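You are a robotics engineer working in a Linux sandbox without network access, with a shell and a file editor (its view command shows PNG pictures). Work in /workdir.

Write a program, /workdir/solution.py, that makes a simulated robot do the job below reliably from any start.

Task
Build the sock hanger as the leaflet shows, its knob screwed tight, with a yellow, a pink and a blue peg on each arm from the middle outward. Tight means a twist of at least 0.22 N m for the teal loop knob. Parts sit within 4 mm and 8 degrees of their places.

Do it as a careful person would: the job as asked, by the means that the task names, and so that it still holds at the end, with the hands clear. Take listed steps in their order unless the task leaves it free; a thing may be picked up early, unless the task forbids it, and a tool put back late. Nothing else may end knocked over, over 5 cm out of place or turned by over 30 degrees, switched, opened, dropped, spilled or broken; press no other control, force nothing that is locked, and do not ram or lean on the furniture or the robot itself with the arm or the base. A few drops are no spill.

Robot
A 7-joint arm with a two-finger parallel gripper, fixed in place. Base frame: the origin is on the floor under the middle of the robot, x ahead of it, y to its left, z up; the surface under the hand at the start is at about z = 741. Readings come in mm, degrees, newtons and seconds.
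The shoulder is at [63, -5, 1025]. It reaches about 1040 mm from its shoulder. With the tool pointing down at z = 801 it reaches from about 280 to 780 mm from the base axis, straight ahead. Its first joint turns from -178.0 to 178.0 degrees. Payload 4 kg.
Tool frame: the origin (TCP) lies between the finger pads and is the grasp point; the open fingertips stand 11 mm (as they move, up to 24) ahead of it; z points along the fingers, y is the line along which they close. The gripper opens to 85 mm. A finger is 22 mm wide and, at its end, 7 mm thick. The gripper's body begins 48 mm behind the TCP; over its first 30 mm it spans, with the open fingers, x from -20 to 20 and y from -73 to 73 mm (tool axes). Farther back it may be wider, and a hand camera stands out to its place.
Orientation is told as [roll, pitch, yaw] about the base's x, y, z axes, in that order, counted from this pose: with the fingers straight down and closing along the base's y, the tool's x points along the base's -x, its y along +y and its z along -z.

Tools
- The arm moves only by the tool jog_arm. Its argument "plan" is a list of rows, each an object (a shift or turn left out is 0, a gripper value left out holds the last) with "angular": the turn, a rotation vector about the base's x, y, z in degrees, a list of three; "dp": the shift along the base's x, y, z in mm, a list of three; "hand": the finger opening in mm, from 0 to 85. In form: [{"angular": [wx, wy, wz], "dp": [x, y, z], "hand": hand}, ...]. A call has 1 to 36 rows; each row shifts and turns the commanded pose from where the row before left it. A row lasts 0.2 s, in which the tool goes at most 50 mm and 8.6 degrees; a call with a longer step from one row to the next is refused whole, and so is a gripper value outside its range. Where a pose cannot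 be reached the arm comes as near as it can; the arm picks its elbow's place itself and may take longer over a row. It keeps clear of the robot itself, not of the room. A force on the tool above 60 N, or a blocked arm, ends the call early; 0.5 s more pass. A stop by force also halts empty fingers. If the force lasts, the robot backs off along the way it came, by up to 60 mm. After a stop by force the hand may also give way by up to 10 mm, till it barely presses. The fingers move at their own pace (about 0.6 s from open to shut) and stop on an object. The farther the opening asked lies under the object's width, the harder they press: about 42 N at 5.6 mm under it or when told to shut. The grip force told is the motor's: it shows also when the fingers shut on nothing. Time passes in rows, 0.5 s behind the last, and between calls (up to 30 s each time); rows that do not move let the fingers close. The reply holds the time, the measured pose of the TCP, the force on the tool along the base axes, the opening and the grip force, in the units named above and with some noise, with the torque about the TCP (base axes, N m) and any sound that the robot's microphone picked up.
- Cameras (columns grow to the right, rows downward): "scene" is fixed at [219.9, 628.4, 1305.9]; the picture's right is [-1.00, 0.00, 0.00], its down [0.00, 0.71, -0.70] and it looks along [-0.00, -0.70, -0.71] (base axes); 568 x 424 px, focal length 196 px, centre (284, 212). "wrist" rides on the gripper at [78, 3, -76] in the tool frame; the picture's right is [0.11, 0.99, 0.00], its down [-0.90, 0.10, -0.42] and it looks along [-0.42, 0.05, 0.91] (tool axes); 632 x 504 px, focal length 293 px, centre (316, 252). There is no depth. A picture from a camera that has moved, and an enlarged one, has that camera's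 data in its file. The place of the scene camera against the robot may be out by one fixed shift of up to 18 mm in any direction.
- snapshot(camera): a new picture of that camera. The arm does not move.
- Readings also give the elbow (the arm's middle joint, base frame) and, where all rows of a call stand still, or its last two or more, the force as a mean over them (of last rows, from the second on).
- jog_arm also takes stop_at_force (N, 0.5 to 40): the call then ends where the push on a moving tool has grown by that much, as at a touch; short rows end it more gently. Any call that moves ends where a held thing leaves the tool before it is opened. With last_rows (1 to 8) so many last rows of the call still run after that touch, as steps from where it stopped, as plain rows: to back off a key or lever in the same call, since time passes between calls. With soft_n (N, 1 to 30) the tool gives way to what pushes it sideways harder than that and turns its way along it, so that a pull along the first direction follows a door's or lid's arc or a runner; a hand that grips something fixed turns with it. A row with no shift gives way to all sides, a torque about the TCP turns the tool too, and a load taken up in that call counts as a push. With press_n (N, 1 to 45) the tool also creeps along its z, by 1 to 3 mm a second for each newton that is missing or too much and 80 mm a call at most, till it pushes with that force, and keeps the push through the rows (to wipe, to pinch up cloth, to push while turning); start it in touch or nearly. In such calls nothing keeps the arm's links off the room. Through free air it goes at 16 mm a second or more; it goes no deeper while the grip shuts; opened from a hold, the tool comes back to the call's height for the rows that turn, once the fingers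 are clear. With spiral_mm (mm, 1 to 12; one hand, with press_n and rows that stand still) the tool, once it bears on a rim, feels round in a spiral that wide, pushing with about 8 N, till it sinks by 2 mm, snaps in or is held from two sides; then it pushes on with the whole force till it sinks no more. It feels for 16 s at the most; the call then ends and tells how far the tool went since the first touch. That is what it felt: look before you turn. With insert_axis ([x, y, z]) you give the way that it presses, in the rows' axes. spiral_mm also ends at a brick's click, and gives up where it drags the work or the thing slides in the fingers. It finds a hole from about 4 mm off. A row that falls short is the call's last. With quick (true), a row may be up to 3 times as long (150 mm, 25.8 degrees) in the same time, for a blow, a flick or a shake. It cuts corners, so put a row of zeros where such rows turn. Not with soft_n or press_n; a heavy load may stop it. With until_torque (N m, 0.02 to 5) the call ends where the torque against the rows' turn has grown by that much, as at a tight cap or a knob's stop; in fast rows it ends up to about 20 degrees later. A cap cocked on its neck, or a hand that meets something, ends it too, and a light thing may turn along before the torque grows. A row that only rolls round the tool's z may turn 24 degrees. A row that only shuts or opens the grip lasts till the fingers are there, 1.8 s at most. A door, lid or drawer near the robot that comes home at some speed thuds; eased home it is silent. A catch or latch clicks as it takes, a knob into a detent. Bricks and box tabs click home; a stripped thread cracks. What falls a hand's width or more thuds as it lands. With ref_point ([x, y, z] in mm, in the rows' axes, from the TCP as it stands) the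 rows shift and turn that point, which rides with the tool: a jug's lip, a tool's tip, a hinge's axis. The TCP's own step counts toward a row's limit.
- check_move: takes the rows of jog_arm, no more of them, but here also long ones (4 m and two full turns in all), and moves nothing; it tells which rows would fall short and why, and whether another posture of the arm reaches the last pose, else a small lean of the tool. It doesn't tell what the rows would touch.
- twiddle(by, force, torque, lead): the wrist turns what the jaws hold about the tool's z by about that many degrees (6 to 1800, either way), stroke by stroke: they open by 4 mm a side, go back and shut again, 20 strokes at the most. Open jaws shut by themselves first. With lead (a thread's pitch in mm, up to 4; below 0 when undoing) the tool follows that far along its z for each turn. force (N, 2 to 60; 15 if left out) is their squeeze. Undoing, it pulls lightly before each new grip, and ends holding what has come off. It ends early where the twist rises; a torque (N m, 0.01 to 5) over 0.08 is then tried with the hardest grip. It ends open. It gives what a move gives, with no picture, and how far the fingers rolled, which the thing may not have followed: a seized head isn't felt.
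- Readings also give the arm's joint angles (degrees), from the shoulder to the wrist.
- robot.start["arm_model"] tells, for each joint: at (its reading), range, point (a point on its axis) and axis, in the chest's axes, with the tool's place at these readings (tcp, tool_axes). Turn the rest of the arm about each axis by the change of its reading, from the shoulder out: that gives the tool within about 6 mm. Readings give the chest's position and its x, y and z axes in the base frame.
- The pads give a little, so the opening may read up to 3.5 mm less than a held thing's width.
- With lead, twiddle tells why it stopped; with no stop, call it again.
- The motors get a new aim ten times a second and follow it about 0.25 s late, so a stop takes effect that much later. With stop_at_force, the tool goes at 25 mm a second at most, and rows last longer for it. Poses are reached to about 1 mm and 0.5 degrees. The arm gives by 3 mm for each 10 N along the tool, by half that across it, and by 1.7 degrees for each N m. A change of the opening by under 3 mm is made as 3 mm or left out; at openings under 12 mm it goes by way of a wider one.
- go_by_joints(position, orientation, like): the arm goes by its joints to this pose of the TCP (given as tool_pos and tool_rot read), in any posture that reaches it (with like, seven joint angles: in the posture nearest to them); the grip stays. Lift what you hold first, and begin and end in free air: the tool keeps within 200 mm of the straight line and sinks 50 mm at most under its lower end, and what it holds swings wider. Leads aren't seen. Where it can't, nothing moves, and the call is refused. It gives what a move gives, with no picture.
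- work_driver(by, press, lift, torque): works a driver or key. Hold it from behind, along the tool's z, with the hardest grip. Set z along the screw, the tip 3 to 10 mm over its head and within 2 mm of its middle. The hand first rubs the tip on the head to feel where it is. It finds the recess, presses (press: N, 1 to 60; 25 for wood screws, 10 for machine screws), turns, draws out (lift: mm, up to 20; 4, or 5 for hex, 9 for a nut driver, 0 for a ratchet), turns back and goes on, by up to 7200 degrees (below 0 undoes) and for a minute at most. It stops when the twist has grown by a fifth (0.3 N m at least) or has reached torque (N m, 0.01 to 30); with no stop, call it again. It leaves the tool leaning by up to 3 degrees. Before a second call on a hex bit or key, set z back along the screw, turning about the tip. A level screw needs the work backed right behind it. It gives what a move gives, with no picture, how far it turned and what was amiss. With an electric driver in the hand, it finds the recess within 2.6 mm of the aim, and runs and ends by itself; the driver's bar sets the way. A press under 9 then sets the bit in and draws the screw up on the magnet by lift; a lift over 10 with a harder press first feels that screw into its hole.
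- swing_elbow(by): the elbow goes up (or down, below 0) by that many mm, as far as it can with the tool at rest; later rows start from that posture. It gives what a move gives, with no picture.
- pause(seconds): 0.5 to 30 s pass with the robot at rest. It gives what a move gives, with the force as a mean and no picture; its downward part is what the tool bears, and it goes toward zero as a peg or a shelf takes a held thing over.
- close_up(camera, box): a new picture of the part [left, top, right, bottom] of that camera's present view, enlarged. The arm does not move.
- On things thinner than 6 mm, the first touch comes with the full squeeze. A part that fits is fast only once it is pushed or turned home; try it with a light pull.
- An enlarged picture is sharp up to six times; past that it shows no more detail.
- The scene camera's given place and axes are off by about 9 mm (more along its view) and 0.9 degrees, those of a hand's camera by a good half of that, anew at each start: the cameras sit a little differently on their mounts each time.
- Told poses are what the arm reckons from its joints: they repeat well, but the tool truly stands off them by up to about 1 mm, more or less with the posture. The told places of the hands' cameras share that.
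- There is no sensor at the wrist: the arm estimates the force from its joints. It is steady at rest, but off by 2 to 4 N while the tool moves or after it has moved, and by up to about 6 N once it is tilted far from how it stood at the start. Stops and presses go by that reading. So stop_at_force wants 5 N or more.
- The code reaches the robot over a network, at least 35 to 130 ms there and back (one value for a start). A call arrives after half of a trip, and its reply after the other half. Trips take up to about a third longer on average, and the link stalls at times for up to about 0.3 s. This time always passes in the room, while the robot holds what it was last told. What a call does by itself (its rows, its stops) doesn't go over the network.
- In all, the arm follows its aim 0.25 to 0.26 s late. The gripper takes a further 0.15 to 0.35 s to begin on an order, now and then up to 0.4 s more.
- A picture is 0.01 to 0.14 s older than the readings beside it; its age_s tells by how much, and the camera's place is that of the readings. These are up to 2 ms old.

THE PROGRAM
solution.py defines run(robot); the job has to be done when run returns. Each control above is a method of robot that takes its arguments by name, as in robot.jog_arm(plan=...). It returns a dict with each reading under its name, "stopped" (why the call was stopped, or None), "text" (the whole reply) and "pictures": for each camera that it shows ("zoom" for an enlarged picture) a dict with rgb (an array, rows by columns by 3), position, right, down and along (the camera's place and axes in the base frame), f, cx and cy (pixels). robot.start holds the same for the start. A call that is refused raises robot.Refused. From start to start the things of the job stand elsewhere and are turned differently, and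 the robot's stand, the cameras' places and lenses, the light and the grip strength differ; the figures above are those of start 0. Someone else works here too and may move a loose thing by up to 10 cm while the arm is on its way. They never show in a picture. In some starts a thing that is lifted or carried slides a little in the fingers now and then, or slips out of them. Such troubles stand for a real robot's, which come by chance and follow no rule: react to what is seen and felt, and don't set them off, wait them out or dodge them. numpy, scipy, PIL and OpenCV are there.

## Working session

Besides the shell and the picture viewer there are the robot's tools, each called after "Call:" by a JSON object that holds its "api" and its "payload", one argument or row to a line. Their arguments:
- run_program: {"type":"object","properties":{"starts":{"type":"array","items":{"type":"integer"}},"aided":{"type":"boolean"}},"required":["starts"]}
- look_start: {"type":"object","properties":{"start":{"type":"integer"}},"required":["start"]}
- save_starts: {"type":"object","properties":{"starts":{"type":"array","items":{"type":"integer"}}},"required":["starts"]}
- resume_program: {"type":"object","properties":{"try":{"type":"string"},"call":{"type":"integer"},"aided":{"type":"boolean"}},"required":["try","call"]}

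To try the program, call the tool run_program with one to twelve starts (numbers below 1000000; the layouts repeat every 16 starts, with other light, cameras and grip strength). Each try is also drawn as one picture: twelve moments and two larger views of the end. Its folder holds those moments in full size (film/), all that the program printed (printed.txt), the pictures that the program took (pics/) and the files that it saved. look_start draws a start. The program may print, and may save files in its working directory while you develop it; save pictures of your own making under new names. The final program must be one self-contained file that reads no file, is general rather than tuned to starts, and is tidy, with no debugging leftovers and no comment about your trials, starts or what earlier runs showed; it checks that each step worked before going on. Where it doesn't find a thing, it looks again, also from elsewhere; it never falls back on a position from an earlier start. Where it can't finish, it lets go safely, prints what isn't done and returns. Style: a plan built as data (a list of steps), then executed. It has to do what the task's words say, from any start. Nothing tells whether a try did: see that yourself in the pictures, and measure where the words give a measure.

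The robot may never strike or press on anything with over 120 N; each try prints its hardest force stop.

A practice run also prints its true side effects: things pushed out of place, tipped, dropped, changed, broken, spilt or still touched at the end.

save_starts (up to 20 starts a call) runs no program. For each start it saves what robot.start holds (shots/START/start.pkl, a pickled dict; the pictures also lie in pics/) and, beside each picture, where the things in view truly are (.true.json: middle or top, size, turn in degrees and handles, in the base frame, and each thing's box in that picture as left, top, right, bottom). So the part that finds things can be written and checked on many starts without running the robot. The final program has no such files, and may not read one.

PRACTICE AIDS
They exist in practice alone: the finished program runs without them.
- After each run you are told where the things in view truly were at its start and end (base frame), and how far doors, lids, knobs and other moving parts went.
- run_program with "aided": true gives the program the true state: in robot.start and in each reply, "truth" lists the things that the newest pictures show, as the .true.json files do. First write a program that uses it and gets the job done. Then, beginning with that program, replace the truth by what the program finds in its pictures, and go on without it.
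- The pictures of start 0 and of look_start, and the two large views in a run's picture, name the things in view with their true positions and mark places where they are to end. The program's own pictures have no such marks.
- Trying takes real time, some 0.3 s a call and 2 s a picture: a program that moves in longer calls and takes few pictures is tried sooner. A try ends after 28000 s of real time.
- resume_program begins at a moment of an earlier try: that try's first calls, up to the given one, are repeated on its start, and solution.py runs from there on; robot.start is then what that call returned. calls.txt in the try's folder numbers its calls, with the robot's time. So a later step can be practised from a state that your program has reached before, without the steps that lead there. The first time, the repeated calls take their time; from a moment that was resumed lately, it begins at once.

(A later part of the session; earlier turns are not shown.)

```bash
cd /workdir && cat src/20_vision.py
```

```text
# ---------------------------------------------------------------- pictures and model fitting

# Hue in degrees, its tolerance, and the saturations between which a colour starts to count.
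COLOURS = {"teal": (176, 24, 0.14, 0.32), "blue": (223, 20, 0.12, 0.30), "pink": (336, 24, 0.10, 0.24)}


def likeness(rgb, colour):
    """How well each pixel of an image agrees with a part's colour, from 0 to 1."""
    hue, saturation, value = cv2.split(cv2.cvtColor(np.asarray(rgb, np.float32), cv2.COLOR_RGB2HSV))
    if colour == "white":
        return np.clip((0.36 - saturation) / 0.16, 0, 1) * np.clip((value - 70) / 70, 0, 1)
    if colour == "dark":
        return np.clip((32 - saturation * (value + 40)) / 12, 0, 1) * np.clip((170 - value) / 40, 0, 1)
    if colour == "yellow":
        return np.clip((saturation * hue - 22) / 6, 0, 1) * (np.abs(hue - 50) < 14)
    centre, width, dull, vivid = COLOURS[colour]
    return (np.clip(2.5 - 2 * np.abs(wrap(hue - centre)) / width, 0, 1)
            * np.clip((saturation - dull) / (vivid - dull), 0, 1) * np.clip((value - 10) / 15, 0, 1))


class View:
    """A picture with its pinhole camera; fix corrects the camera's told pose."""

    def __init__(self, picture, fix=np.eye(4), balance=(1, 1, 1)):
        left, _, right = np.linalg.svd(np.stack([picture[key] for key in ("right", "down", "along")], 1))
        self.told = pose(left @ right, picture["position"])
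        self.raw = np.asarray(picture["rgb"], np.float32)
        self.size = np.array(self.raw.shape[1::-1])
        self.focus = picture["f"]
        self.centre = np.array([picture["cx"], picture["cy"]]) - 0.5
        self.tool = None
        self.blockers = []
        self.correct(fix, balance)

    def correct(self, fix, balance):
        self.frame, self.rgb, self.blurs = self.told @ fix, self.raw * np.float32(balance), {}

    @property
    def eye(self):
        return self.frame[:3, 3]

    def project(self, points, frame=None):
        local = carry(inverse(self.frame if frame is None else frame), points)
        return self.focus * local[..., :2] / np.maximum(local[..., 2:], 1) + self.centre

    def inside(self, pixels, border=3):
        return np.all((pixels > border) & (pixels < self.size - 1 - border), axis=-1)

    def rays(self, pixels):
        flat = (np.asarray(pixels, float) - self.centre) / self.focus
        return np.concatenate([flat, np.ones_like(flat[..., :1])], -1) @ self.frame[:3, :3].T

    def on_level(self, pixels, z):
        rays = self.rays(pixels)
        return self.eye + rays * (z - self.eye[2]) / np.minimum(rays[..., 2:], -1e-3)

    def sample(self, pixels, blur=1):
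        if blur not in self.blurs:
            self.blurs[blur] = cv2.GaussianBlur(self.rgb, (0, 0), blur)
        return cv2.remap(self.blurs[blur], np.asarray(pixels, np.float32), None, cv2.INTER_LINEAR,
                         borderMode=cv2.BORDER_REPLICATE)

    def shows(self, points, others=(), margin=1.0):
        """Which points lie in the picture with nothing known in front of them."""
        seen = self.inside(self.project(points))
        for thing in itertools.chain(self.blockers, others):
            seen &= ~thing.hides(self.eye, points, margin)
        return seen


def colours_at(points, views, others=()):
    """The colours of those points that the views show."""
    return np.vstack([view.sample(view.project(points)[None])[0][view.shows(points, others)] for view in views])


def along_loop(corners, spacing):
    """Evenly spaced points of a closed polygon, and its direction at each."""
    sides = np.roll(corners, -1, 0) - corners
    lengths = np.linalg.norm(sides, axis=1) + 1e-9
    ends = np.cumsum(lengths)
    count = max(8, int(ends[-1] / spacing))
    walked = (np.arange(count) + 0.5) * ends[-1] / count
    side = np.searchsorted(ends, walked)
    return corners[side] + sides[side] * (1 - (ends[side] - walked) / lengths[side])[:, None], unit(sides[side])


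def contour(shape, eye, spacing):
    """The shape's edges as seen from an eye in its own frame.

    Gives points, for each the direction across its sight line that leads off the coloured
    face, and whether it belongs to the outline.
    """
    ahead = swing(UP, shape.middle - eye + 1e-6)[:3, :3]
    points, tangents, owners = [], [], []
    for number, solid in enumerate(shape.solids):
        local = (solid.points - eye) @ ahead
        order = cv2.convexHull(np.float32(1000 * local[:, :2] / np.maximum(local[:, 2:], 1)), returnPoints=False)
        loop, direction = along_loop(solid.points[order[:, 0]], spacing)
        points.append(loop)
        tangents.append(direction)
        owners.append(np.full(len(loop), number))
    for rim in shape.rims:
        if unit(eye - rim.corners.mean(0))[2] * rim.facing > 0.15:
            loop, direction = along_loop(rim.corners, spacing * (0.6 if rim.hole else 1))
            keep = rim.hole | (np.sum(np.cross(direction, UP) * unit(eye - loop), 1) > 0.15)
            points.append(loop[keep])
            tangents.append(direction[keep] * rim.facing * (1 if rim.hole else -1))
            owners.append(np.full(keep.sum(), -1))
    points, tangents, owners = np.vstack(points), np.vstack(tangents), np.concatenate(owners)
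    outline, keep = owners >= 0, np.ones(len(points), bool)
    for number, solid in enumerate(shape.solids):
        foreign = outline & (owners != number)
        keep[foreign] &= ~solid.crossed(eye, points[foreign], 0.05, beyond=9)
        keep[~outline] &= ~solid.crossed(eye, points[~outline], -0.1)
    for solid in shape.extras:
        keep &= ~solid.crossed(eye, points, 0)
    return points[keep], unit(np.cross(tangents, points - eye))[keep], outline[keep]


@dataclass
class Edges:
    """Model points, and for each the plane through the eye in which the picture shows it."""
    points: np.ndarray
    planes: np.ndarray
    weights: np.ndarray

    def misses(self, in_camera):
        return np.sum(carry(in_camera, self.points) * self.planes, 1)


def find_edges(thing, view, reach, others=()):
    """Searches the picture, up to reach mm across the thing's contour, for its edges."""
    eye = carry(inverse(thing.frame), view.eye)
    per_mm = view.focus / np.linalg.norm(eye - thing.shape.middle)
    points, across, outline = contour(thing.shape, eye, max(0.7, 4 / per_mm, reach / 3))
    keep = view.shows(carry(thing.frame, points), others)
    if keep.sum() < 8:
        return Edges(np.zeros((0, 3)), np.zeros((0, 3)), np.zeros(0))
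    points, across, outline = points[keep], across[keep], outline[keep]
    pixels = view.project(carry(thing.frame, points))
    planes = across @ thing.frame[:3, :3].T @ view.frame[:3, :3]
    normals = unit(planes[:, :2])
    tangents = normals[:, ::-1] * (-1, 1)

    span = max(2.5, reach * per_mm)
    step = max(0.75, span / 24)
    offsets = step * np.arange(-int(span / step) - 4, int(span / step) + 5)
    line = pixels[:, None] + offsets[:, None] * normals[:, None]
    profile = np.mean([view.sample(line + side * 1.5 * tangents[:, None], 0.8 if step < 1.6 else 1.6)
                       for side in (-1, 0, 1)], axis=0)
    like = likeness(profile, thing.shape.colour)
    slope = np.linalg.norm(profile[:, 2:] - profile[:, :-2], axis=2)[:, 2:-2]
    within, without = like[:, :-8], like[:, 8:]
    if thing.shape.colour == "white":
        light = profile.mean(2)
        darker = np.clip((light[:, :-8] - light[:, 8:]) / 10, 0.1, 1)
        within = np.maximum(within, 0.4) * np.where(outline[:, None], 1, darker)
    contrast = slope[:, 1:-1] / (slope[:, 1:-1] + 3 + 0.06 * profile[:, 4:-4].max(2))
    peak = (slope[:, 1:-1] >= slope[:, :-2]) & (slope[:, 1:-1] > slope[:, 2:])
    strength = peak * contrast * (0.1 + 0.9 * within) * np.where(outline[:, None], 1 - 0.6 * without, 1)
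    best = np.argmax(strength * np.exp(-0.5 * (offsets[4:-4] / span) ** 2), 1)
    each = np.arange(len(points))
    before, top, after = (slope[each, best + k] for k in range(3))
    found = offsets[4:-4][best] + step * np.clip((before - after) / (2 * (before - 2 * top + after) - 1e-6), -1, 1)

    flat = (pixels + found[:, None] * normals - view.centre) / view.focus
    planes = unit(np.c_[normals, -np.sum(normals * flat, 1)])
    return Edges(points, planes, np.clip((strength[each, best] - 0.08) / 0.17, 0, 1))


def nudge(motion):
    return shift(*motion[:3]) @ turn(*motion[3:6])


def joint_edges(things, view, reach, others):
    """The edges of several things, in the frame of the first."""
    found = [find_edges(thing, view, reach, [other for other in (*others, *things) if other is not thing])
             for thing in things]
    points = [carry(inverse(things[0].frame) @ thing.frame, edges.points) for thing, edges in zip(things, found)]
    return Edges(np.vstack(points), np.vstack([edges.planes for edges in found]),
                 np.concatenate([edges.weights for edges in found]))


def fit(guess, views, slack=(8, 8, 8, 10, 10, 10), reach=5.0, others=(), axes=np.eye(4), riders=()):
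    """Refines the pose of a thing, and of the riders that move with it, on one or more views.

    Slack is the expected error of the guess along and about the given axes. The result's
    quality is the share of its visible contour that lies on edges of the pictures.
    """
    pivot = pose(axes[:3, :3], guess.middle)
    start = inverse(pivot) @ guess.frame
    stiffness = 1 / np.r_[slack, np.full(3 * len(views) - 3, 0.3)] ** 2
    state = np.zeros(len(stiffness))
    pixel = max(np.linalg.norm(view.eye - guess.middle) / view.focus for view in views)
    finest = max(2.0 if riders else 0.5, 2.5 * pixel)

    def frame_in(number):
        sway = state[3 + 3 * number:6 + 3 * number] if number else np.zeros(3)
        return shift(*sway) @ pivot @ nudge(state) @ start

    def things_in(number):
        return [thing.at(frame_in(number) @ inverse(guess.frame) @ thing.frame) for thing in (guess, *riders)]

    for span in np.r_[reach, np.geomspace(max(reach, finest), finest, 3 if riders else 5)]:
        edges = [joint_edges(things_in(k), view, span, others) for k, view in enumerate(views)]
        for tolerance in span * np.array([0.6, 0.4, 0.25, 0.18]):
            normal, pull = np.diag(stiffness), stiffness * state
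            for k, (view, seen) in enumerate(zip(views, edges)):
                frame = frame_in(k)
                misses = seen.misses(inverse(view.frame) @ frame)
                planes = seen.planes @ view.frame[:3, :3].T
                slopes = np.zeros((len(misses), len(state)))
                slopes[:, :3] = planes @ pivot[:3, :3]
                levers = carry(inverse(pivot) @ frame, seen.points) - state[:3]
                slopes[:, 3:6] = np.radians(np.cross(levers, slopes[:, :3]))
                if k:
                    slopes[:, 3 + 3 * k:6 + 3 * k] = planes
                weights = seen.weights / (1 + (misses / tolerance) ** 2) ** 2 / (2 * tolerance) ** 2
                normal += slopes.T @ (slopes * weights[:, None])
                pull += slopes.T @ (misses * weights)
            state -= np.linalg.solve(normal, pull)
    hits = np.concatenate([seen.weights * (np.abs(seen.misses(inverse(view.frame) @ frame_in(k))) < 0.5 * finest)
                           for k, (view, seen) in enumerate(zip(views, edges))])
    return guess.at(frame_in(0), hits.sum() / max(len(hits), 30))


def fill(thing, views, others=()):
    """The share of the thing's visible inside that has its colour."""
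    colours = colours_at(carry(thing.frame, thing.shape.core), views, others)
    return likeness(colours[None], thing.shape.colour).mean() if len(colours) > 3 else 0.0
```

```bash
cd /workdir && cat src/25_search.py src/30_scene.py
```

```text
class Chart:
    """A square of a picture redrawn as if seen from above, true at the level of its middle."""

    def __init__(self, view, middle, half, grain, others=()):
        self.view, self.middle, self.grain = view, np.asarray(middle, float), grain
        ticks = np.arange(-half, half + grain, grain)
        self.points = self.middle + np.stack(np.broadcast_arrays(ticks[None], ticks[:, None], 0.0), -1)
        self.rgb = view.sample(view.project(self.points), 0.8)
        self.seen = view.shows(self.points.reshape(-1, 3), others).reshape(self.rgb.shape[:2])

    def stencil(self, shape, frame):
        """Weights that reward the shape's silhouette and punish its holes and surround."""
        eye = self.view.eye

        def flatten(points):
            rays = carry(frame, points) - eye
            return (eye + rays * (self.middle[2] - eye[2]) / rays[:, 2:] - self.middle)[:, :2] / self.grain

        band = max(3, int(np.ceil(5 / self.grain)))
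        half = int(np.abs(flatten(shape.points)).max()) + band + 2
        body, holes = np.zeros((2, 2 * half + 1, 2 * half + 1), np.uint8)
        slant = unit(eye - self.middle) @ frame[:3, 2]
        layers = [(body, solid.points) for solid in shape.solids]
        layers += [(holes, rim.corners) for rim in shape.rims if rim.hole and rim.facing * slant > 0.6]
        for layer, points in layers:
            cv2.fillConvexPoly(layer, cv2.convexHull(np.int32(16 * (flatten(points) + half))), 1, shift=4)
        surround = cv2.dilate(body, np.ones((3, 3), np.uint8), iterations=band) & ~body
        body &= ~holes
        share = min(0.5, 3 * holes.sum() / body.sum())
        return np.float32(body / body.sum() - share * holes / max(holes.sum(), 1) - (1 - share) * surround / surround.sum())

    def in_line(self, shape, rest, point):
        """The frame rest, shifted level till the shape's middle is seen at that point of the chart."""
        middle, ray = carry(rest, shape.middle), point - self.view.eye
        return shift(*(self.view.eye + ray * (middle[2] - self.view.eye[2]) / ray[2] - middle)) @ rest

    def spot(self, shape, rests, like, count):
        """Scores and frames, each a shifted one of rests, at which the shape best covers the map like."""
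        like = np.float32(np.where(self.seen, like, 0.25))
        stencils = (self.stencil(shape, self.in_line(shape, rest, self.middle)) for rest in rests)
        scores = np.array([cv2.filter2D(like, -1, stencil, borderType=cv2.BORDER_CONSTANT) for stencil in stencils])
        top, which = scores.max(0), scores.argmax(0)
        peaks = np.argwhere((top >= cv2.dilate(top, np.ones((11, 11), np.uint8))) & (top > 0.25))
        peaks = sorted(map(tuple, peaks), key=lambda cell: -top[cell])[:count]
        return [(top[cell], self.in_line(shape, rests[which[cell]], self.points[cell])) for cell in peaks]


def spot_hub(chart, shape, level, count):
    """Frames at which the chart shows a bright disc with the hub's four dark sockets."""
    top = Shape("white", [Solid(shape.points * (1, 1, 0.01))], shape.rims)
    rests = [shift(z=level) @ turn(z=yaw) for yaw in range(0, 90, 6)]
    return [frame for _, frame in chart.spot(top, rests, chart.rgb.min(2) / 128, count)]


def find_hub(view, middle, half):
    """The best match of the stand's hub near a point, or None."""
    shape, chart = stand_shape(1), Chart(view, middle, half, max(1, half / 130))
    hubs = [Thing("stand", shape, frame) for rise in (-20, -7, 7, 20) for frame in spot_hub(chart, shape, middle[2] + rise, 2)]
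    for reach in (6, 3):
        hubs = [fit(hub, [view], (10, 10, 15, 1.5, 1.5, 8), reach) for hub in hubs]
    return best(hubs) if hubs and best(hubs).quality > 0.68 else None


def find_leaflet(views, near):
    """Tries every place behind a point of the table for a pale board with wood round its foot."""
    def border(inset):
        edge = LEAFLET_WIDTH / 2 - inset
        return ([(0, y, 2 * inset) for y in np.linspace(-195, 195, 10)]
                + [(0, y, z) for y in (-edge, edge) for z in (25, 50, 75, 100)])

    places = near + [(x, y, 0) for x in range(50, 520, 12) for y in range(-360, 360, 12)]
    dullness = [np.clip(rgb.min(2) / (rgb.max(2) + 15), 0.5, 0.8)
                for rgb in (cv2.GaussianBlur(view.rgb, (0, 0), 2) for view in views)]
    found = []
    for yaw in range(-42, 43, 3):
        points = places[:, None] + carry(turn(z=yaw) @ turn(y=LEAFLET_LEAN), border(12) + border(-12))
        scores = 0
        for view, dull in zip(views, dullness):
            values = cv2.remap(dull, np.float32(view.project(points)), None, cv2.INTER_NEAREST, borderValue=np.nan)
            within, without = np.split(values, 2, axis=1)
            scores += np.nansum(np.clip(within - without, -0.08, 0.08), axis=1)
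        found.append((scores.max(), shift(*places[scores.argmax()]) @ turn(z=yaw)))
    return best(fit(Thing("leaflet", leaflet_shape(), frame), views, (12, 12, 1, 0.3, 0.3, 3), 12)
                for _, frame in sorted(found, key=lambda entry: -entry[0])[:4])


def calibrate(sightings):
    """Solves for the camera's true seat, the kit's scale and the hub's pose.

    Each sighting is a view and the hub, of scale 1, as fitted to that view alone.
    """
    def sure_edges(view, hub):
        edges = find_edges(hub, view, 0.6)
        pixel = np.linalg.norm(view.eye - hub.middle) / view.focus
        edges.weights *= (np.abs(edges.misses(inverse(view.frame) @ hub.frame)) < 1.2 * pixel) / pixel
        return edges

    def model(x):
        return nudge(x[:6]), shift(*x[6:9]) @ turn(z=x[9]), x[10]

    def misses(x):
        fix, hub, scale = model(x)
        sways = x[11:].reshape(-1, 3)
        terms = [x[:3] / 6, x[3:6] / 0.7, sways.ravel() / 0.3]
        for (view, _), edges, sway in zip(sightings, seen, sways):
            sized = inverse(view.told @ fix) @ shift(*sway) @ hub @ np.diag([scale, scale, scale, 1])
            terms.append(edges.weights * edges.misses(sized))
        return np.concatenate(terms)

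    seen = [sure_edges(*sighting) for sighting in sightings]
    first = sightings[0][1].frame
    x = np.r_[np.zeros(6), first[:3, 3], bearing(first[:3, 0]), 1, np.zeros(3 * len(sightings))]
    x = least_squares(misses, x).x
    return *model(x), np.abs(x[11:]).max()
# ---------------------------------------------------------------- what is where

ON_TABLE = (8, 8, 1, 0.2, 0.2, 4)
HANGING = (4, 4, 0.02, 0.02, 0.02, 10)
STANDING = (5, 5, 0.02, 0.01, 0.01, 3)


def hangs(part):
    return part.kind in PEGS and part.frame[2, 2] > 0.9


class Scene:
    """The table's height, the fixtures, the loose parts and the hanger as far as it is built."""

    def __init__(self):
        self.table = ROUGH_TABLE
        self.scale = 1.0
        self.kinds = {}
        self.fixtures = {}
        self.loose = []
        self.hanger = {}

    @property
    def stand(self):
        return self.hanger["stand"]

    def things(self, *but):
        return [thing for thing in (*self.fixtures.values(), *self.loose, *self.hanger.values()) if thing not in but]

    def clearance(self, moving, *but):
        return min([moving.bottom - self.table, ROOMY] + [thing.clearance(moving) for thing in self.things(*but)])

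    def refit(self, thing, views, slack, reach=4.0):
        """The thing as the views show it, with a quality that also counts its colour."""
        others = self.things(thing)
        seen = fit(thing, views, slack, reach, others)
        return seen.at(seen.frame, seen.quality * min(1, 1.15 * fill(seen, views, others)))

    def hanger_at(self, frame):
        return [thing.at(frame @ inverse(self.stand.frame) @ thing.frame) for thing in self.hanger.values()]

    def fit_hanger(self, frame, views):
        stand, *riders = self.hanger_at(frame)
        return fit(stand, views, STANDING, 5, self.things(*self.hanger.values()), riders=riders)

    def move_hanger(self, frame):
        for thing, moved in zip(self.hanger.values(), self.hanger_at(frame)):
            thing.frame = moved.frame

    def find_hanger(self, views):
        """The stand, wherever near its last place the views show it with what it carries."""
        stand, frames = self.stand, []
        bars = [Solid(carry(inverse(stand.frame) @ thing.frame, thing.shape.solids[0].points))
                for thing in self.hanger.values() if thing.kind == "arm"]
        rests = [stand.frame @ turn(z=yaw) for yaw in range(0, 360, 4)]
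        for view in views:
            chart = Chart(view, stand.frame[:3, 3], 320, 2.5)
            frames += spot_hub(chart, stand.shape, stand.frame[2, 3], 2)
            if bars:
                frames += [frame for _, frame in chart.spot(Shape("teal", bars), rests, likeness(chart.rgb, "teal"), 3)]
        found = best(self.fit_hanger(frame, views) for frame in frames + [stand.frame])
        twins = [self.fit_hanger(found.frame @ turn(z=yaw), views) for yaw in (0, 90, 180, 270)]
        return max(twins, key=lambda twin: twin.quality - gap(twin.frame, stand.frame)[1] / 1500)

    def spots(self, name, views, middle, half):
        """Guesses at things of a kind near a point, the likeliest first."""
        kind, spots = self.kinds[name], []
        for view in views:
            chart = Chart(view, (*middle[:2], self.table + 20), half, half / 120, self.things())
            like = likeness(chart.rgb, kind.shape.colour)
            for (lie, height), first in itertools.product(kind.rests, (0, 180)):
                rests = [shift(z=self.table + height) @ turn(z=yaw) @ lie @ shift(*-kind.shape.middle)
                         for yaw in range(first, first + 180, kind.yaw_step)]
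                spots += chart.spot(kind.shape, rests, like, 5)
        return [Thing(name, kind.shape, frame, score) for score, frame in sorted(spots, key=lambda spot: -spot[0])]

    def find(self, name, views, middle, half, slack=(6, 6, 10, 8, 8, 8)):
        """The things of a kind, not known so far, that the views show near a point; the surest first."""
        def settled(guess):
            thing = self.refit(self.refit(guess, views, slack, 5), views, slack, 3)
            odd = thing.frame[2, 2] < -0.7 or thing.bottom < self.table - 5
            return thing.at(thing.frame, thing.quality * (0.8 if odd else 1))

        def covers(front, thing):
            core = carry(thing.frame, thing.shape.core)
            return np.mean([front.hides(view.eye, core, 2, beyond=9) for view in views]) > 0.45

        tried, found = [], []
        for guess in self.spots(name, views, middle, half):
            if sum(covers(thing, guess) * (1 + 4 * (thing.quality > 0.75)) for thing in tried) < 8:
                tried.append(settled(guess))
        for thing in sorted(tried, key=lambda thing: -thing.quality):
            if thing.quality > 0.3 and not any(covers(better, thing) for better in found):
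                twins = [settled(thing.at(thing.frame @ twin)) for twin in self.kinds[name].twins]
                found.append(best([thing] + twins))
        return sorted(found, key=lambda thing: -thing.quality)

    def mats(self, name, views, middle, half):
        return [fit(guess, views, ON_TABLE, 8, self.things()) for guess in self.spots(name, views, middle, half)]

    def hooks(self, rack):
        """The frames in which pegs hang in the rack."""
        return [rack.frame @ shift(*self.scale * np.array([rail * RAIL_PITCH, place * PEG_PITCH, RAIL_HEIGHT])) @ turn(z=90)
                for rail in (-1, 0, 1) for place in (-1.5, -0.5, 0.5, 1.5)]

    def pegs_on(self, rack, views):
        """The pegs that the views show hanging in the rack."""
        pegs, others = [], self.things(*self.loose) + [rack]
        for frame in self.hooks(rack):
            colours = colours_at(carry(frame, rectangle(3, 12, HEAD_HEIGHT - 2)), views, others)
            for name in PEGS:
                shape = self.kinds[name].shape
                if len(colours) and likeness(colours[None], shape.colour).mean() > 0.45:
                    pegs.append(Thing(name, shape, frame))
        return pegs
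```

```bash
cd /workdir && cat src/40_arm.py src/50_pilot.py src/60_scout.py
```

```text
# ---------------------------------------------------------------- the arm

EMPTY = 4.0


def tool_frame(reading):
    return pose(Rotation.from_euler("xyz", reading["tool_rot"], degrees=True).as_matrix(), reading["tool_pos"]) @ DOWN


def lean_and_spin(frame):
    """Splits a tool orientation into a spin about the vertical and a lean away from it."""
    lean = swing(-UP, frame[:3, 2])
    return turn_between(np.eye(4), lean), bearing((inverse(lean) @ frame @ DOWN)[:3, 0])


class Reach:
    """An elbow-up model of the arm, for judging poses before the robot is asked."""

    def __init__(self, start):
        model = start["arm_model"]
        base, shoulder, _, elbow, _, wrist, _ = np.array(model["point"])
        self.shoulder = np.array([base[0], base[1], shoulder[2]]) + start["chest position"]
        self.upper = np.linalg.norm(elbow - shoulder)
        self.fore = np.linalg.norm(wrist - elbow)
        self.hand = np.linalg.norm(model["tcp"] - wrist)

    def wrist(self, frame):
        return frame[:3, 3] - self.hand * frame[:3, 2] - self.shoulder

    def outward(self, point):
        return unit((point - self.shoulder) * (1, 1, 0))

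    def joints(self, frame):
        """The elbow's bend and the three wrist angles."""
        wrist = self.wrist(frame)
        bend = np.arccos(np.clip((wrist @ wrist - self.upper ** 2 - self.fore ** 2) / (2 * self.upper * self.fore), -1, 1))
        pitch = (np.arctan2(np.hypot(*wrist[:2]), wrist[2])
                 + np.arctan2(self.upper * np.sin(bend), self.fore + self.upper * np.cos(bend)))
        rest = turn(y=-np.degrees(pitch)) @ turn(z=-bearing(wrist)) @ frame
        return np.degrees([bend, -np.arctan2(rest[1, 2], rest[0, 2]), np.arccos(np.clip(rest[2, 2], -1, 1)),
                           np.arctan2(rest[2, 1], rest[2, 0])])

    def strain(self, frame):
        """Zero for a comfortable pose, growing toward the joints' ends, infinite beyond them."""
        bend, twist, flex, roll = self.joints(frame)
        shares = np.array([(36 - bend) / 20, (bend - 122) / 18, (abs(twist) - 70) / 50,
                           (35 - flex) / 20, (flex - 102) / 11, (abs(roll) - 140) / 32])
        return np.inf if shares.max() > 1 else np.sum(np.maximum(shares, 0) ** 2)

    def drawn_in(self, frame):
        """The frame, moved level toward the shoulder as far as the arm's length demands."""
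        wrist = self.wrist(frame)
        excess = np.hypot(*wrist[:2]) - np.sqrt((0.99 * (self.upper + self.fore)) ** 2 - wrist[2] ** 2)
        return shift(*(-max(excess, 0) * unit(wrist * (1, 1, 0)))) @ frame

    def winding(self, frame, twist, roll):
        """The tool's spin, counted with the full turn that these wrist angles stand for."""
        rough = bearing(self.wrist(frame)) + 0.7 * twist + roll - 180
        return rough + wrap(lean_and_spin(frame)[1] - rough)

    def line(self, start, goal, spin=None, step=40.0):
        """Frames, one a row, from start to goal; spin is the turn about the vertical on the way."""
        (lean, first), (last_lean, last) = lean_and_spin(start), lean_and_spin(goal)
        spin = wrap(last - first) if spin is None else spin
        rows = int(max(gap(start, goal)[0] / step, (abs(spin) + np.linalg.norm(last_lean - lean)) / 8)) + 1
        return [shift(*(start[:3, 3] + share * (goal - start)[:3, 3])) @ turn(*(lean + share * (last_lean - lean)))
                @ turn(z=first + share * spin) @ DOWN for share in np.arange(1, rows + 1) / rows]


class Arm:
    """The robot's controls in terms of frames, and its wrist camera."""

    def __init__(self, robot):
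        self.robot = robot
        self.reading = robot.start
        self.held = None
        self.reach = Reach(robot.start)
        self.lens = View(robot.snapshot(camera="wrist")["pictures"]["wrist"])
        self.mount = inverse(self.frame) @ self.lens.told
        self.fix = np.eye(4)
        self.balance = np.ones(3)

    @property
    def frame(self):
        return tool_frame(self.reading)

    @property
    def opening(self):
        return self.reading["opening"]

    @property
    def force(self):
        return np.array(self.reading.get("mean force", self.reading["ft_force"]))

    def load(self, frame):
        """What the fingers hold, as a list, with the tool at that frame."""
        return [self.held.at(frame @ self.held.frame)] if self.held else []

    def do(self, control, **arguments):
        try:
            self.reading = getattr(self.robot, control)(**arguments)
        except self.robot.Refused as refusal:
            raise Trouble(f"{control} was refused: {refusal}") from None
        if self.held and self.opening < EMPTY:
            lost, self.held = self.held, None
            raise Trouble(f"the {lost.kind} slipped out of the fingers")
        return self.reading

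    def rows(self, frames):
        rows, here = [], self.frame
        for frame in frames:
            distance, degrees = gap(here, frame)
            parts = int(max(distance / 49, degrees / 8.5)) + 1
            rows += parts * [{"dp": ((frame - here)[:3, 3] / parts).tolist(),
                              "angular": (turn_between(here, frame) / parts).tolist()}]
            here = frame
        return rows

    def follow(self, frames, **options):
        """Goes through the frames and settles; gives the reason if the robot stopped short."""
        rows = self.rows(frames) + [{}, {}]
        for first in range(0, len(rows), 36):
            if self.do("jog_arm", plan=rows[first:first + 36], **options)["stopped"]:
                break
        return self.reading["stopped"]

    def slide(self, goal, step=40.0, **options):
        return self.follow(self.reach.line(self.frame, goal, step=step), **options)

    def creep(self, goal, force=7.0):
        """Moves slowly to the goal; tells whether it got there without meeting anything."""
        way, free = unit((goal - self.frame)[:3, 3]), self.force
        for _ in range(2):
            if not self.slide(goal, 5, stop_at_force=force):
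                return True
            note("  creep stop", gap(self.frame, goal), free, self.force, self.reading["ft_force"])  #D
            if (free - self.force) @ way > 0.7 * force:
                break
        return False

    def spin_to(self, goal):
        """The turn about the vertical that leads to the goal within the wrist's range."""
        joints = self.reading["joint angles"]
        _, twist, _, roll = self.reach.joints(goal)
        return self.reach.winding(goal, twist, roll) - self.reach.winding(self.frame, joints[4], joints[6])

    def grip(self, opening):
        self.do("jog_arm", plan=[{"hand": float(np.clip(opening, 0, 85))}, {}, {}])

    def vantage(self, frame):
        """The camera of the whole picture with the tool at that frame."""
        view = copy.copy(self.lens)
        view.frame = frame @ self.mount @ self.fix
        view.blockers = [Thing("fingers", finger_shape(round(self.opening)), frame)] + self.load(frame)
        return view

    def look(self, points=None, margin=8.0):
        """A picture, enlarged to the given points with a margin in mm round them."""
        whole = self.vantage(self.frame)
        middle, size = whole.size / 2, whole.size
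        if points is not None:
            pixels = np.clip(whole.project(points), 0, whole.size)
            border = margin * whole.focus / max(carry(inverse(whole.frame), points)[:, 2].min(), 80)
            size = whole.size * np.clip(((np.ptp(pixels, axis=0) + 2 * border) / whole.size).max(), 1 / 6, 1)
            middle = np.clip((pixels.min(0) + pixels.max(0)) / 2, size / 2, whole.size - size / 2)
        corners = np.r_[middle - size / 2, middle + size / 2].round().astype(int).tolist()
        view = View(self.robot.close_up(camera="wrist", box=corners)["pictures"]["zoom"], self.fix, self.balance)
        view.tool = view.told @ inverse(self.mount)
        view.blockers = self.vantage(view.tool).blockers
        return view
# ---------------------------------------------------------------- getting about

CRUISE = 255.0


class Pilot:
    """Takes the hand, and what it holds, through the scene without touching anything."""

    def __init__(self, arm, scene):
        self.arm, self.scene, self.reach = arm, scene, arm.reach

    def moving(self, frame):
        return [hand_at(frame, self.arm.opening)] + self.arm.load(frame)

    def room(self, frame):
        return min(self.scene.clearance(thing) for thing in self.moving(frame))

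    def path(self, *corners, spin=None):
        legs = (self.reach.line(start, end, spin) for start, end in zip(corners, corners[1:]))
        return [corners[0]] + [self.reach.drawn_in(frame) for frame in itertools.chain(*legs)]

    def risk(self, frames):
        """Zero for a way that is easy on the joints and keeps well clear, infinite for one that may touch."""
        ends = [(frame[:3, 3], self.room(frame)) for frame in (frames[0], frames[-1])]
        squeeze = 0
        for frame in itertools.chain(*(self.reach.line(a, b, step=14) for a, b in zip(frames, frames[1:]))):
            room = self.room(frame)
            needed, wished = (min(most, *(there - 2 + slope * np.linalg.norm(frame[:3, 3] - end) for end, there in ends))
                              for most, slope in ((4, 0.01), (22, 0.2)))
            if room < needed:
                return np.inf
            squeeze = max(squeeze, wished - room)
        return squeeze / 8 + 2 * any(self.reach.strain(frame) == np.inf for frame in frames[3:])

    def safest(self, paths):
        path = cheapest([(rank / 10, frames) for rank, frames in enumerate(paths)], self.risk)
        if not path:
            raise Trouble("there is no clear way for the hand")
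        return path

    def climb(self, start):
        """The way from a frame up to where all that moves is higher than the hanger."""
        rise = self.scene.table + CRUISE - min(thing.bottom for thing in self.moving(start))
        if rise < 5:
            return [start]
        heading = bearing(-start[:3, 2])
        steps = [np.zeros(3), -50 * start[:3, 2]]
        steps += [carry(turn(z=heading + side), (length, 0, 5)) for length in (45, 90) for side in (0, -60, 60, -120, 120, 180)]
        return self.safest(self.path(start, shift(*step) @ start, shift(*step[:2], max(rise, step[2])) @ start)
                           for step in steps)

    def go(self, frames):
        if len(frames) > 1:
            stopped = self.arm.follow(frames[1:])
            if stopped:
                raise Trouble(f"the arm was stopped: {stopped}")
            distance, degrees = gap(self.arm.frame, frames[-1])
            if distance > 15 or degrees > 4:
                raise Trouble("the arm does not get where it is sent")

    def rise(self):
        self.go(self.climb(self.arm.frame))

    def hover(self, goal):
        """Goes to a safe height over the goal."""
        self.rise()
        start, end = self.arm.frame, self.climb(goal)[-1]
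        spin, paths = self.arm.spin_to(end), []
        for extra in (0, 40, 80, 130, 180):
            up, over = (self.reach.drawn_in(shift(z=extra) @ frame) for frame in (start, end))
            paths.append(self.path(start, up)[:-1] + self.path(up, over, spin=spin) + self.path(over, end)[1:])
        self.go(self.safest(paths))

    def travel(self, goal):
        descent = self.climb(goal)[::-1]
        distance, degrees = gap(self.arm.frame, descent[0])
        if distance > 5 or degrees > 2:
            self.hover(goal)
        self.go(descent)

    def viewpoints(self, middle, distance, spins):
        """Tool frames whose camera has the point in the clear part of its picture."""
        sight = np.array([-0.17, 0, 0.985])
        for lean, side, spin in itertools.product(range(-30, 61, 15), range(-40, 41, 20), spins):
            frame = turn(z=bearing(self.reach.outward(middle))) @ turn(side, -lean) @ turn(z=spin) @ DOWN
            yield shift(*middle - carry(frame, distance * sight + self.arm.mount[:3, 3])) @ frame, carry(frame, sight)

    def look_at(self, points, distance, earlier=(), spins=range(60, 301, 30), but=()):
        """Takes a picture of the points, from another side than the earlier views."""
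        middle, options = points.mean(0), []
        for frame, sight in self.viewpoints(middle, distance, spins):
            cost = 2 * self.reach.strain(frame) + (angle(sight, -UP) / 35) ** 2
            if cost < np.inf:
                cost += gap(self.arm.frame, frame)[0] / 500 + abs(self.arm.spin_to(frame)) / 250
                cost += sum(4 * np.exp(-(angle(sight, middle - view.eye) / 24) ** 2) for view in earlier)
                options.append((cost, frame))

        def hidden(frame):
            if self.room(frame) < 20:
                return np.inf
            return 6 * np.mean(~self.arm.vantage(frame).shows(points, self.scene.things(*but)))

        frame = cheapest(options, hidden)
        if frame is None:
            raise Trouble("the camera cannot get a view")
        self.travel(frame)
        return self.arm.look(points)


def cheapest(options, surcharge):
    """The option, of (cost, option) pairs, that costs least with its slow-to-reckon surcharge."""
    lowest, choice = np.inf, None
    for cost, option in sorted(options, key=lambda pair: pair[0]):
        if cost >= lowest:
            break
        cost += surcharge(option)
        if cost < lowest:
            lowest, choice = cost, option
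    return choice
# ---------------------------------------------------------------- finding things

KIT = {"arm": 4, "cover": 1, "knob": 1, **dict.fromkeys(PEGS, 4)}
SWEEPS = [(520, (70, 47, 24, 1)), (440, (-50, -25, 0, 25, 50, 75))]


class Scout:
    """Looks about and keeps the scene up to date."""

    def __init__(self, pilot):
        self.pilot, self.arm, self.scene = pilot, pilot.arm, pilot.scene
        self.overviews = []

    def survey(self):
        """Finds the stand, the leaflet, the rack and the tray, with the parts on them."""
        self.arm.grip(85)
        wanted = {"leaflet": self.find_leaflet, "rack": self.find_rack, "tray": self.find_tray}
        for radius, bearings in SWEEPS:
            for heading in bearings:
                self.pilot.travel(shift(*self.arm.reach.shoulder[:2], self.scene.table + 390) @ turn(z=heading)
                                  @ shift(radius) @ turn(y=-10) @ turn(z=-90) @ DOWN)
                self.overviews.append(self.arm.look())
            try:
                if not self.scene.hanger:
                    self.find_stand()
                for name, finder in wanted.items():
                    if name not in self.scene.fixtures:
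                        self.scene.fixtures[name] = finder()
                return
            except Trouble as trouble:
                print(f"Looking again, as {trouble}.")
        raise Trouble("the kit was not found")

    def find_stand(self):
        """Finds the stand and, on it, the camera's seat and colour cast and the kit's size."""
        arm, scene = self.arm, self.scene
        sightings = [(view, find_hub(view, (*view.eye[:2], ROUGH_TABLE + HUB_HEIGHT), 330)) for view in self.overviews]
        if not any(hub for _, hub in sightings):
            raise Trouble("the stand is not in sight")
        top, close = best(hub for _, hub in sightings if hub).frame[:3, 3], []
        for spin, distance in ((270, 210), (270, 270), (200, 210), (90, 210), (90, 270), (150, 240), (230, 240)):
            close.append(self.pilot.look_at(top + circle(55, 0), distance, close, [spin]))
            sightings = [pair for pair in sightings + [(close[-1], find_hub(close[-1], top, 70))] if pair[1]]
            if sum(view in close for view, _ in sightings) >= 5:
                fix, hub, scale, sway = calibrate(sightings)
                if sway < 1.5 and abs(scale - 1) < 0.1:
                    break
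        else:
            raise Trouble("the views of the stand do not agree")
        scene.hanger = {"stand": Thing("stand", stand_shape(scale), hub),
                        "foot": Thing("foot", foot_shape(scale), hub @ shift(z=-scale * HUB_HEIGHT))}
        scene.table, scene.scale, scene.kinds = hub[2, 3] - scale * HUB_HEIGHT, scale, kinds_of(scale)
        for view in close:
            view.correct(fix, 1)
        white = np.median(colours_at(carry(hub, scale * circle(HUB_RADIUS - 3, 0)), close), axis=0)
        arm.fix, arm.balance = fix, white.mean() / white
        for view in self.overviews:
            view.correct(fix, arm.balance)

    def find_leaflet(self):
        leaflet = find_leaflet(self.overviews, np.r_[self.scene.stand.middle[:2], self.scene.table])
        if leaflet.quality < 0.5:
            raise Trouble("the leaflet is not in sight")
        return leaflet

    def find_rack(self):
        def likeliest(racks, views):
            return max(racks, key=lambda rack: 3 * rack.quality + len(scene.pegs_on(rack, views)))

        scene = self.scene
        racks = [rack for view in self.overviews for rack in scene.mats("rack", [view], view.eye, 420)]
        if racks:
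            rack = likeliest(racks, self.overviews)
            views = self.two_views(rack.middle + 35 * UP, 160)
            rack = likeliest([fit(rack.at(rack.frame @ shift(rails * scene.scale * RAIL_PITCH)), views, ON_TABLE, 8)
                              for rails in (-1, 0, 1)], views)
            pegs = scene.pegs_on(rack, views)
            if len(pegs) > 8:
                scene.loose += pegs
                return rack
        raise Trouble("the rack of pegs is not in sight")

    def find_tray(self):
        scene = self.scene
        arms = [fit(guess, [view]) for view in self.overviews for guess in scene.spots("arm", [view], view.eye, 380)[:12]]
        middles = [arm.middle for arm in arms if arm.quality > 0.7]
        if not middles:
            raise Trouble("the arms are not in sight")
        middle = np.median(middles, axis=0)
        middle += 35 * self.arm.reach.outward(middle)
        views = self.two_views(middle, 220)
        for name in ("arm", "cover", "knob"):
            self.take_stock(name, views, middle, 260)
        trays = scene.mats("tray", views, middle, 260)
        if not trays or best(trays).quality < 0.5:
            raise Trouble("the tray is not in sight")
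        return best(trays)

    def two_views(self, middle, radius):
        views = []
        for _ in range(2):
            views.append(self.pilot.look_at(middle + circle(radius, 0, 16), 170 + 0.85 * radius, views,
                                            but=self.scene.loose))
        return views

    def missing(self, name):
        return KIT[name] - sum(thing.kind == name for thing in self.scene.things() + self.arm.load(self.arm.frame))

    def take_stock(self, name, views, middle, half):
        """Notes the parts of a kind that the views show, with a closer look at doubtful ones."""
        scene = self.scene
        for part in scene.find(name, views, middle, half):
            if not self.missing(name):
                break
            if part.quality < 0.8:
                closer = self.two_views(part.middle, part.radius + 15)
                part = best([part] + scene.find(name, closer, part.middle, part.radius + 40))
            note("stock", name, part.frame, part.quality)  #D
            if part.quality > 0.6:
                scene.loose.append(part)

    def restock(self, near):
        """Looks round a point, then elsewhere, till every part of the kit is accounted for."""
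        scene = self.scene
        around = [near + offset for offset in circle(210, 0, 6)]
        for place in [near, scene.stand.middle, scene.fixtures["tray"].middle, scene.fixtures["rack"].middle] + around:
            middle = np.r_[place[:2], scene.table + 20]
            try:
                views = self.two_views(middle, 170)
            except Trouble:
                continue
            for part in list(scene.loose):
                core, others = carry(part.frame, part.shape.core), scene.things(part)
                if not hangs(part) and all(view.shows(core, others).mean() > 0.5 for view in views):
                    seen = scene.refit(part, views, (6, 6, 6, 6, 6, 6))
                    part.frame = seen.frame
                    if seen.quality < 0.6:
                        scene.loose.remove(part)
            scene.loose += [peg for peg in scene.pegs_on(scene.fixtures["rack"], views) if self.missing(peg.kind)
                            and all(np.linalg.norm(peg.middle - part.middle) > 15 for part in scene.loose)]
            for name in filter(self.missing, KIT):
                self.take_stock(name, views, middle, 200)
            if not any(map(self.missing, KIT)):
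                return

    def check_hanger(self, glance=False):
        """Makes sure of where the hanger stands; tells whether it has been moved.

        A glance is skipped where the camera has no good view of it.
        """
        scene, before = self.scene, self.scene.stand.frame
        points = np.vstack([carry(thing.frame, thing.shape.case.points) for thing in scene.hanger.values()])
        if glance and self.arm.vantage(self.arm.frame).shows(scene.hanger["foot"].points).mean() < 0.6:
            return False
        seen = scene.fit_hanger(before, [self.arm.look(points)])
        note("  hanger", inverse(before) @ seen.frame, seen.quality)  #D
        if seen.quality > 0.6 and glance:
            return False
        for _ in range(2):
            if seen.quality < 0.6:
                seen = scene.find_hanger(self.two_views(before[:3, 3], 260))
                note("  hanger sought", inverse(before) @ seen.frame, seen.quality)  #D
        if seen.quality < 0.5:
            raise Trouble("the stand is not in sight")
        scene.move_hanger(seen.frame)
        return max(gap(before, seen.frame)) > 3
```

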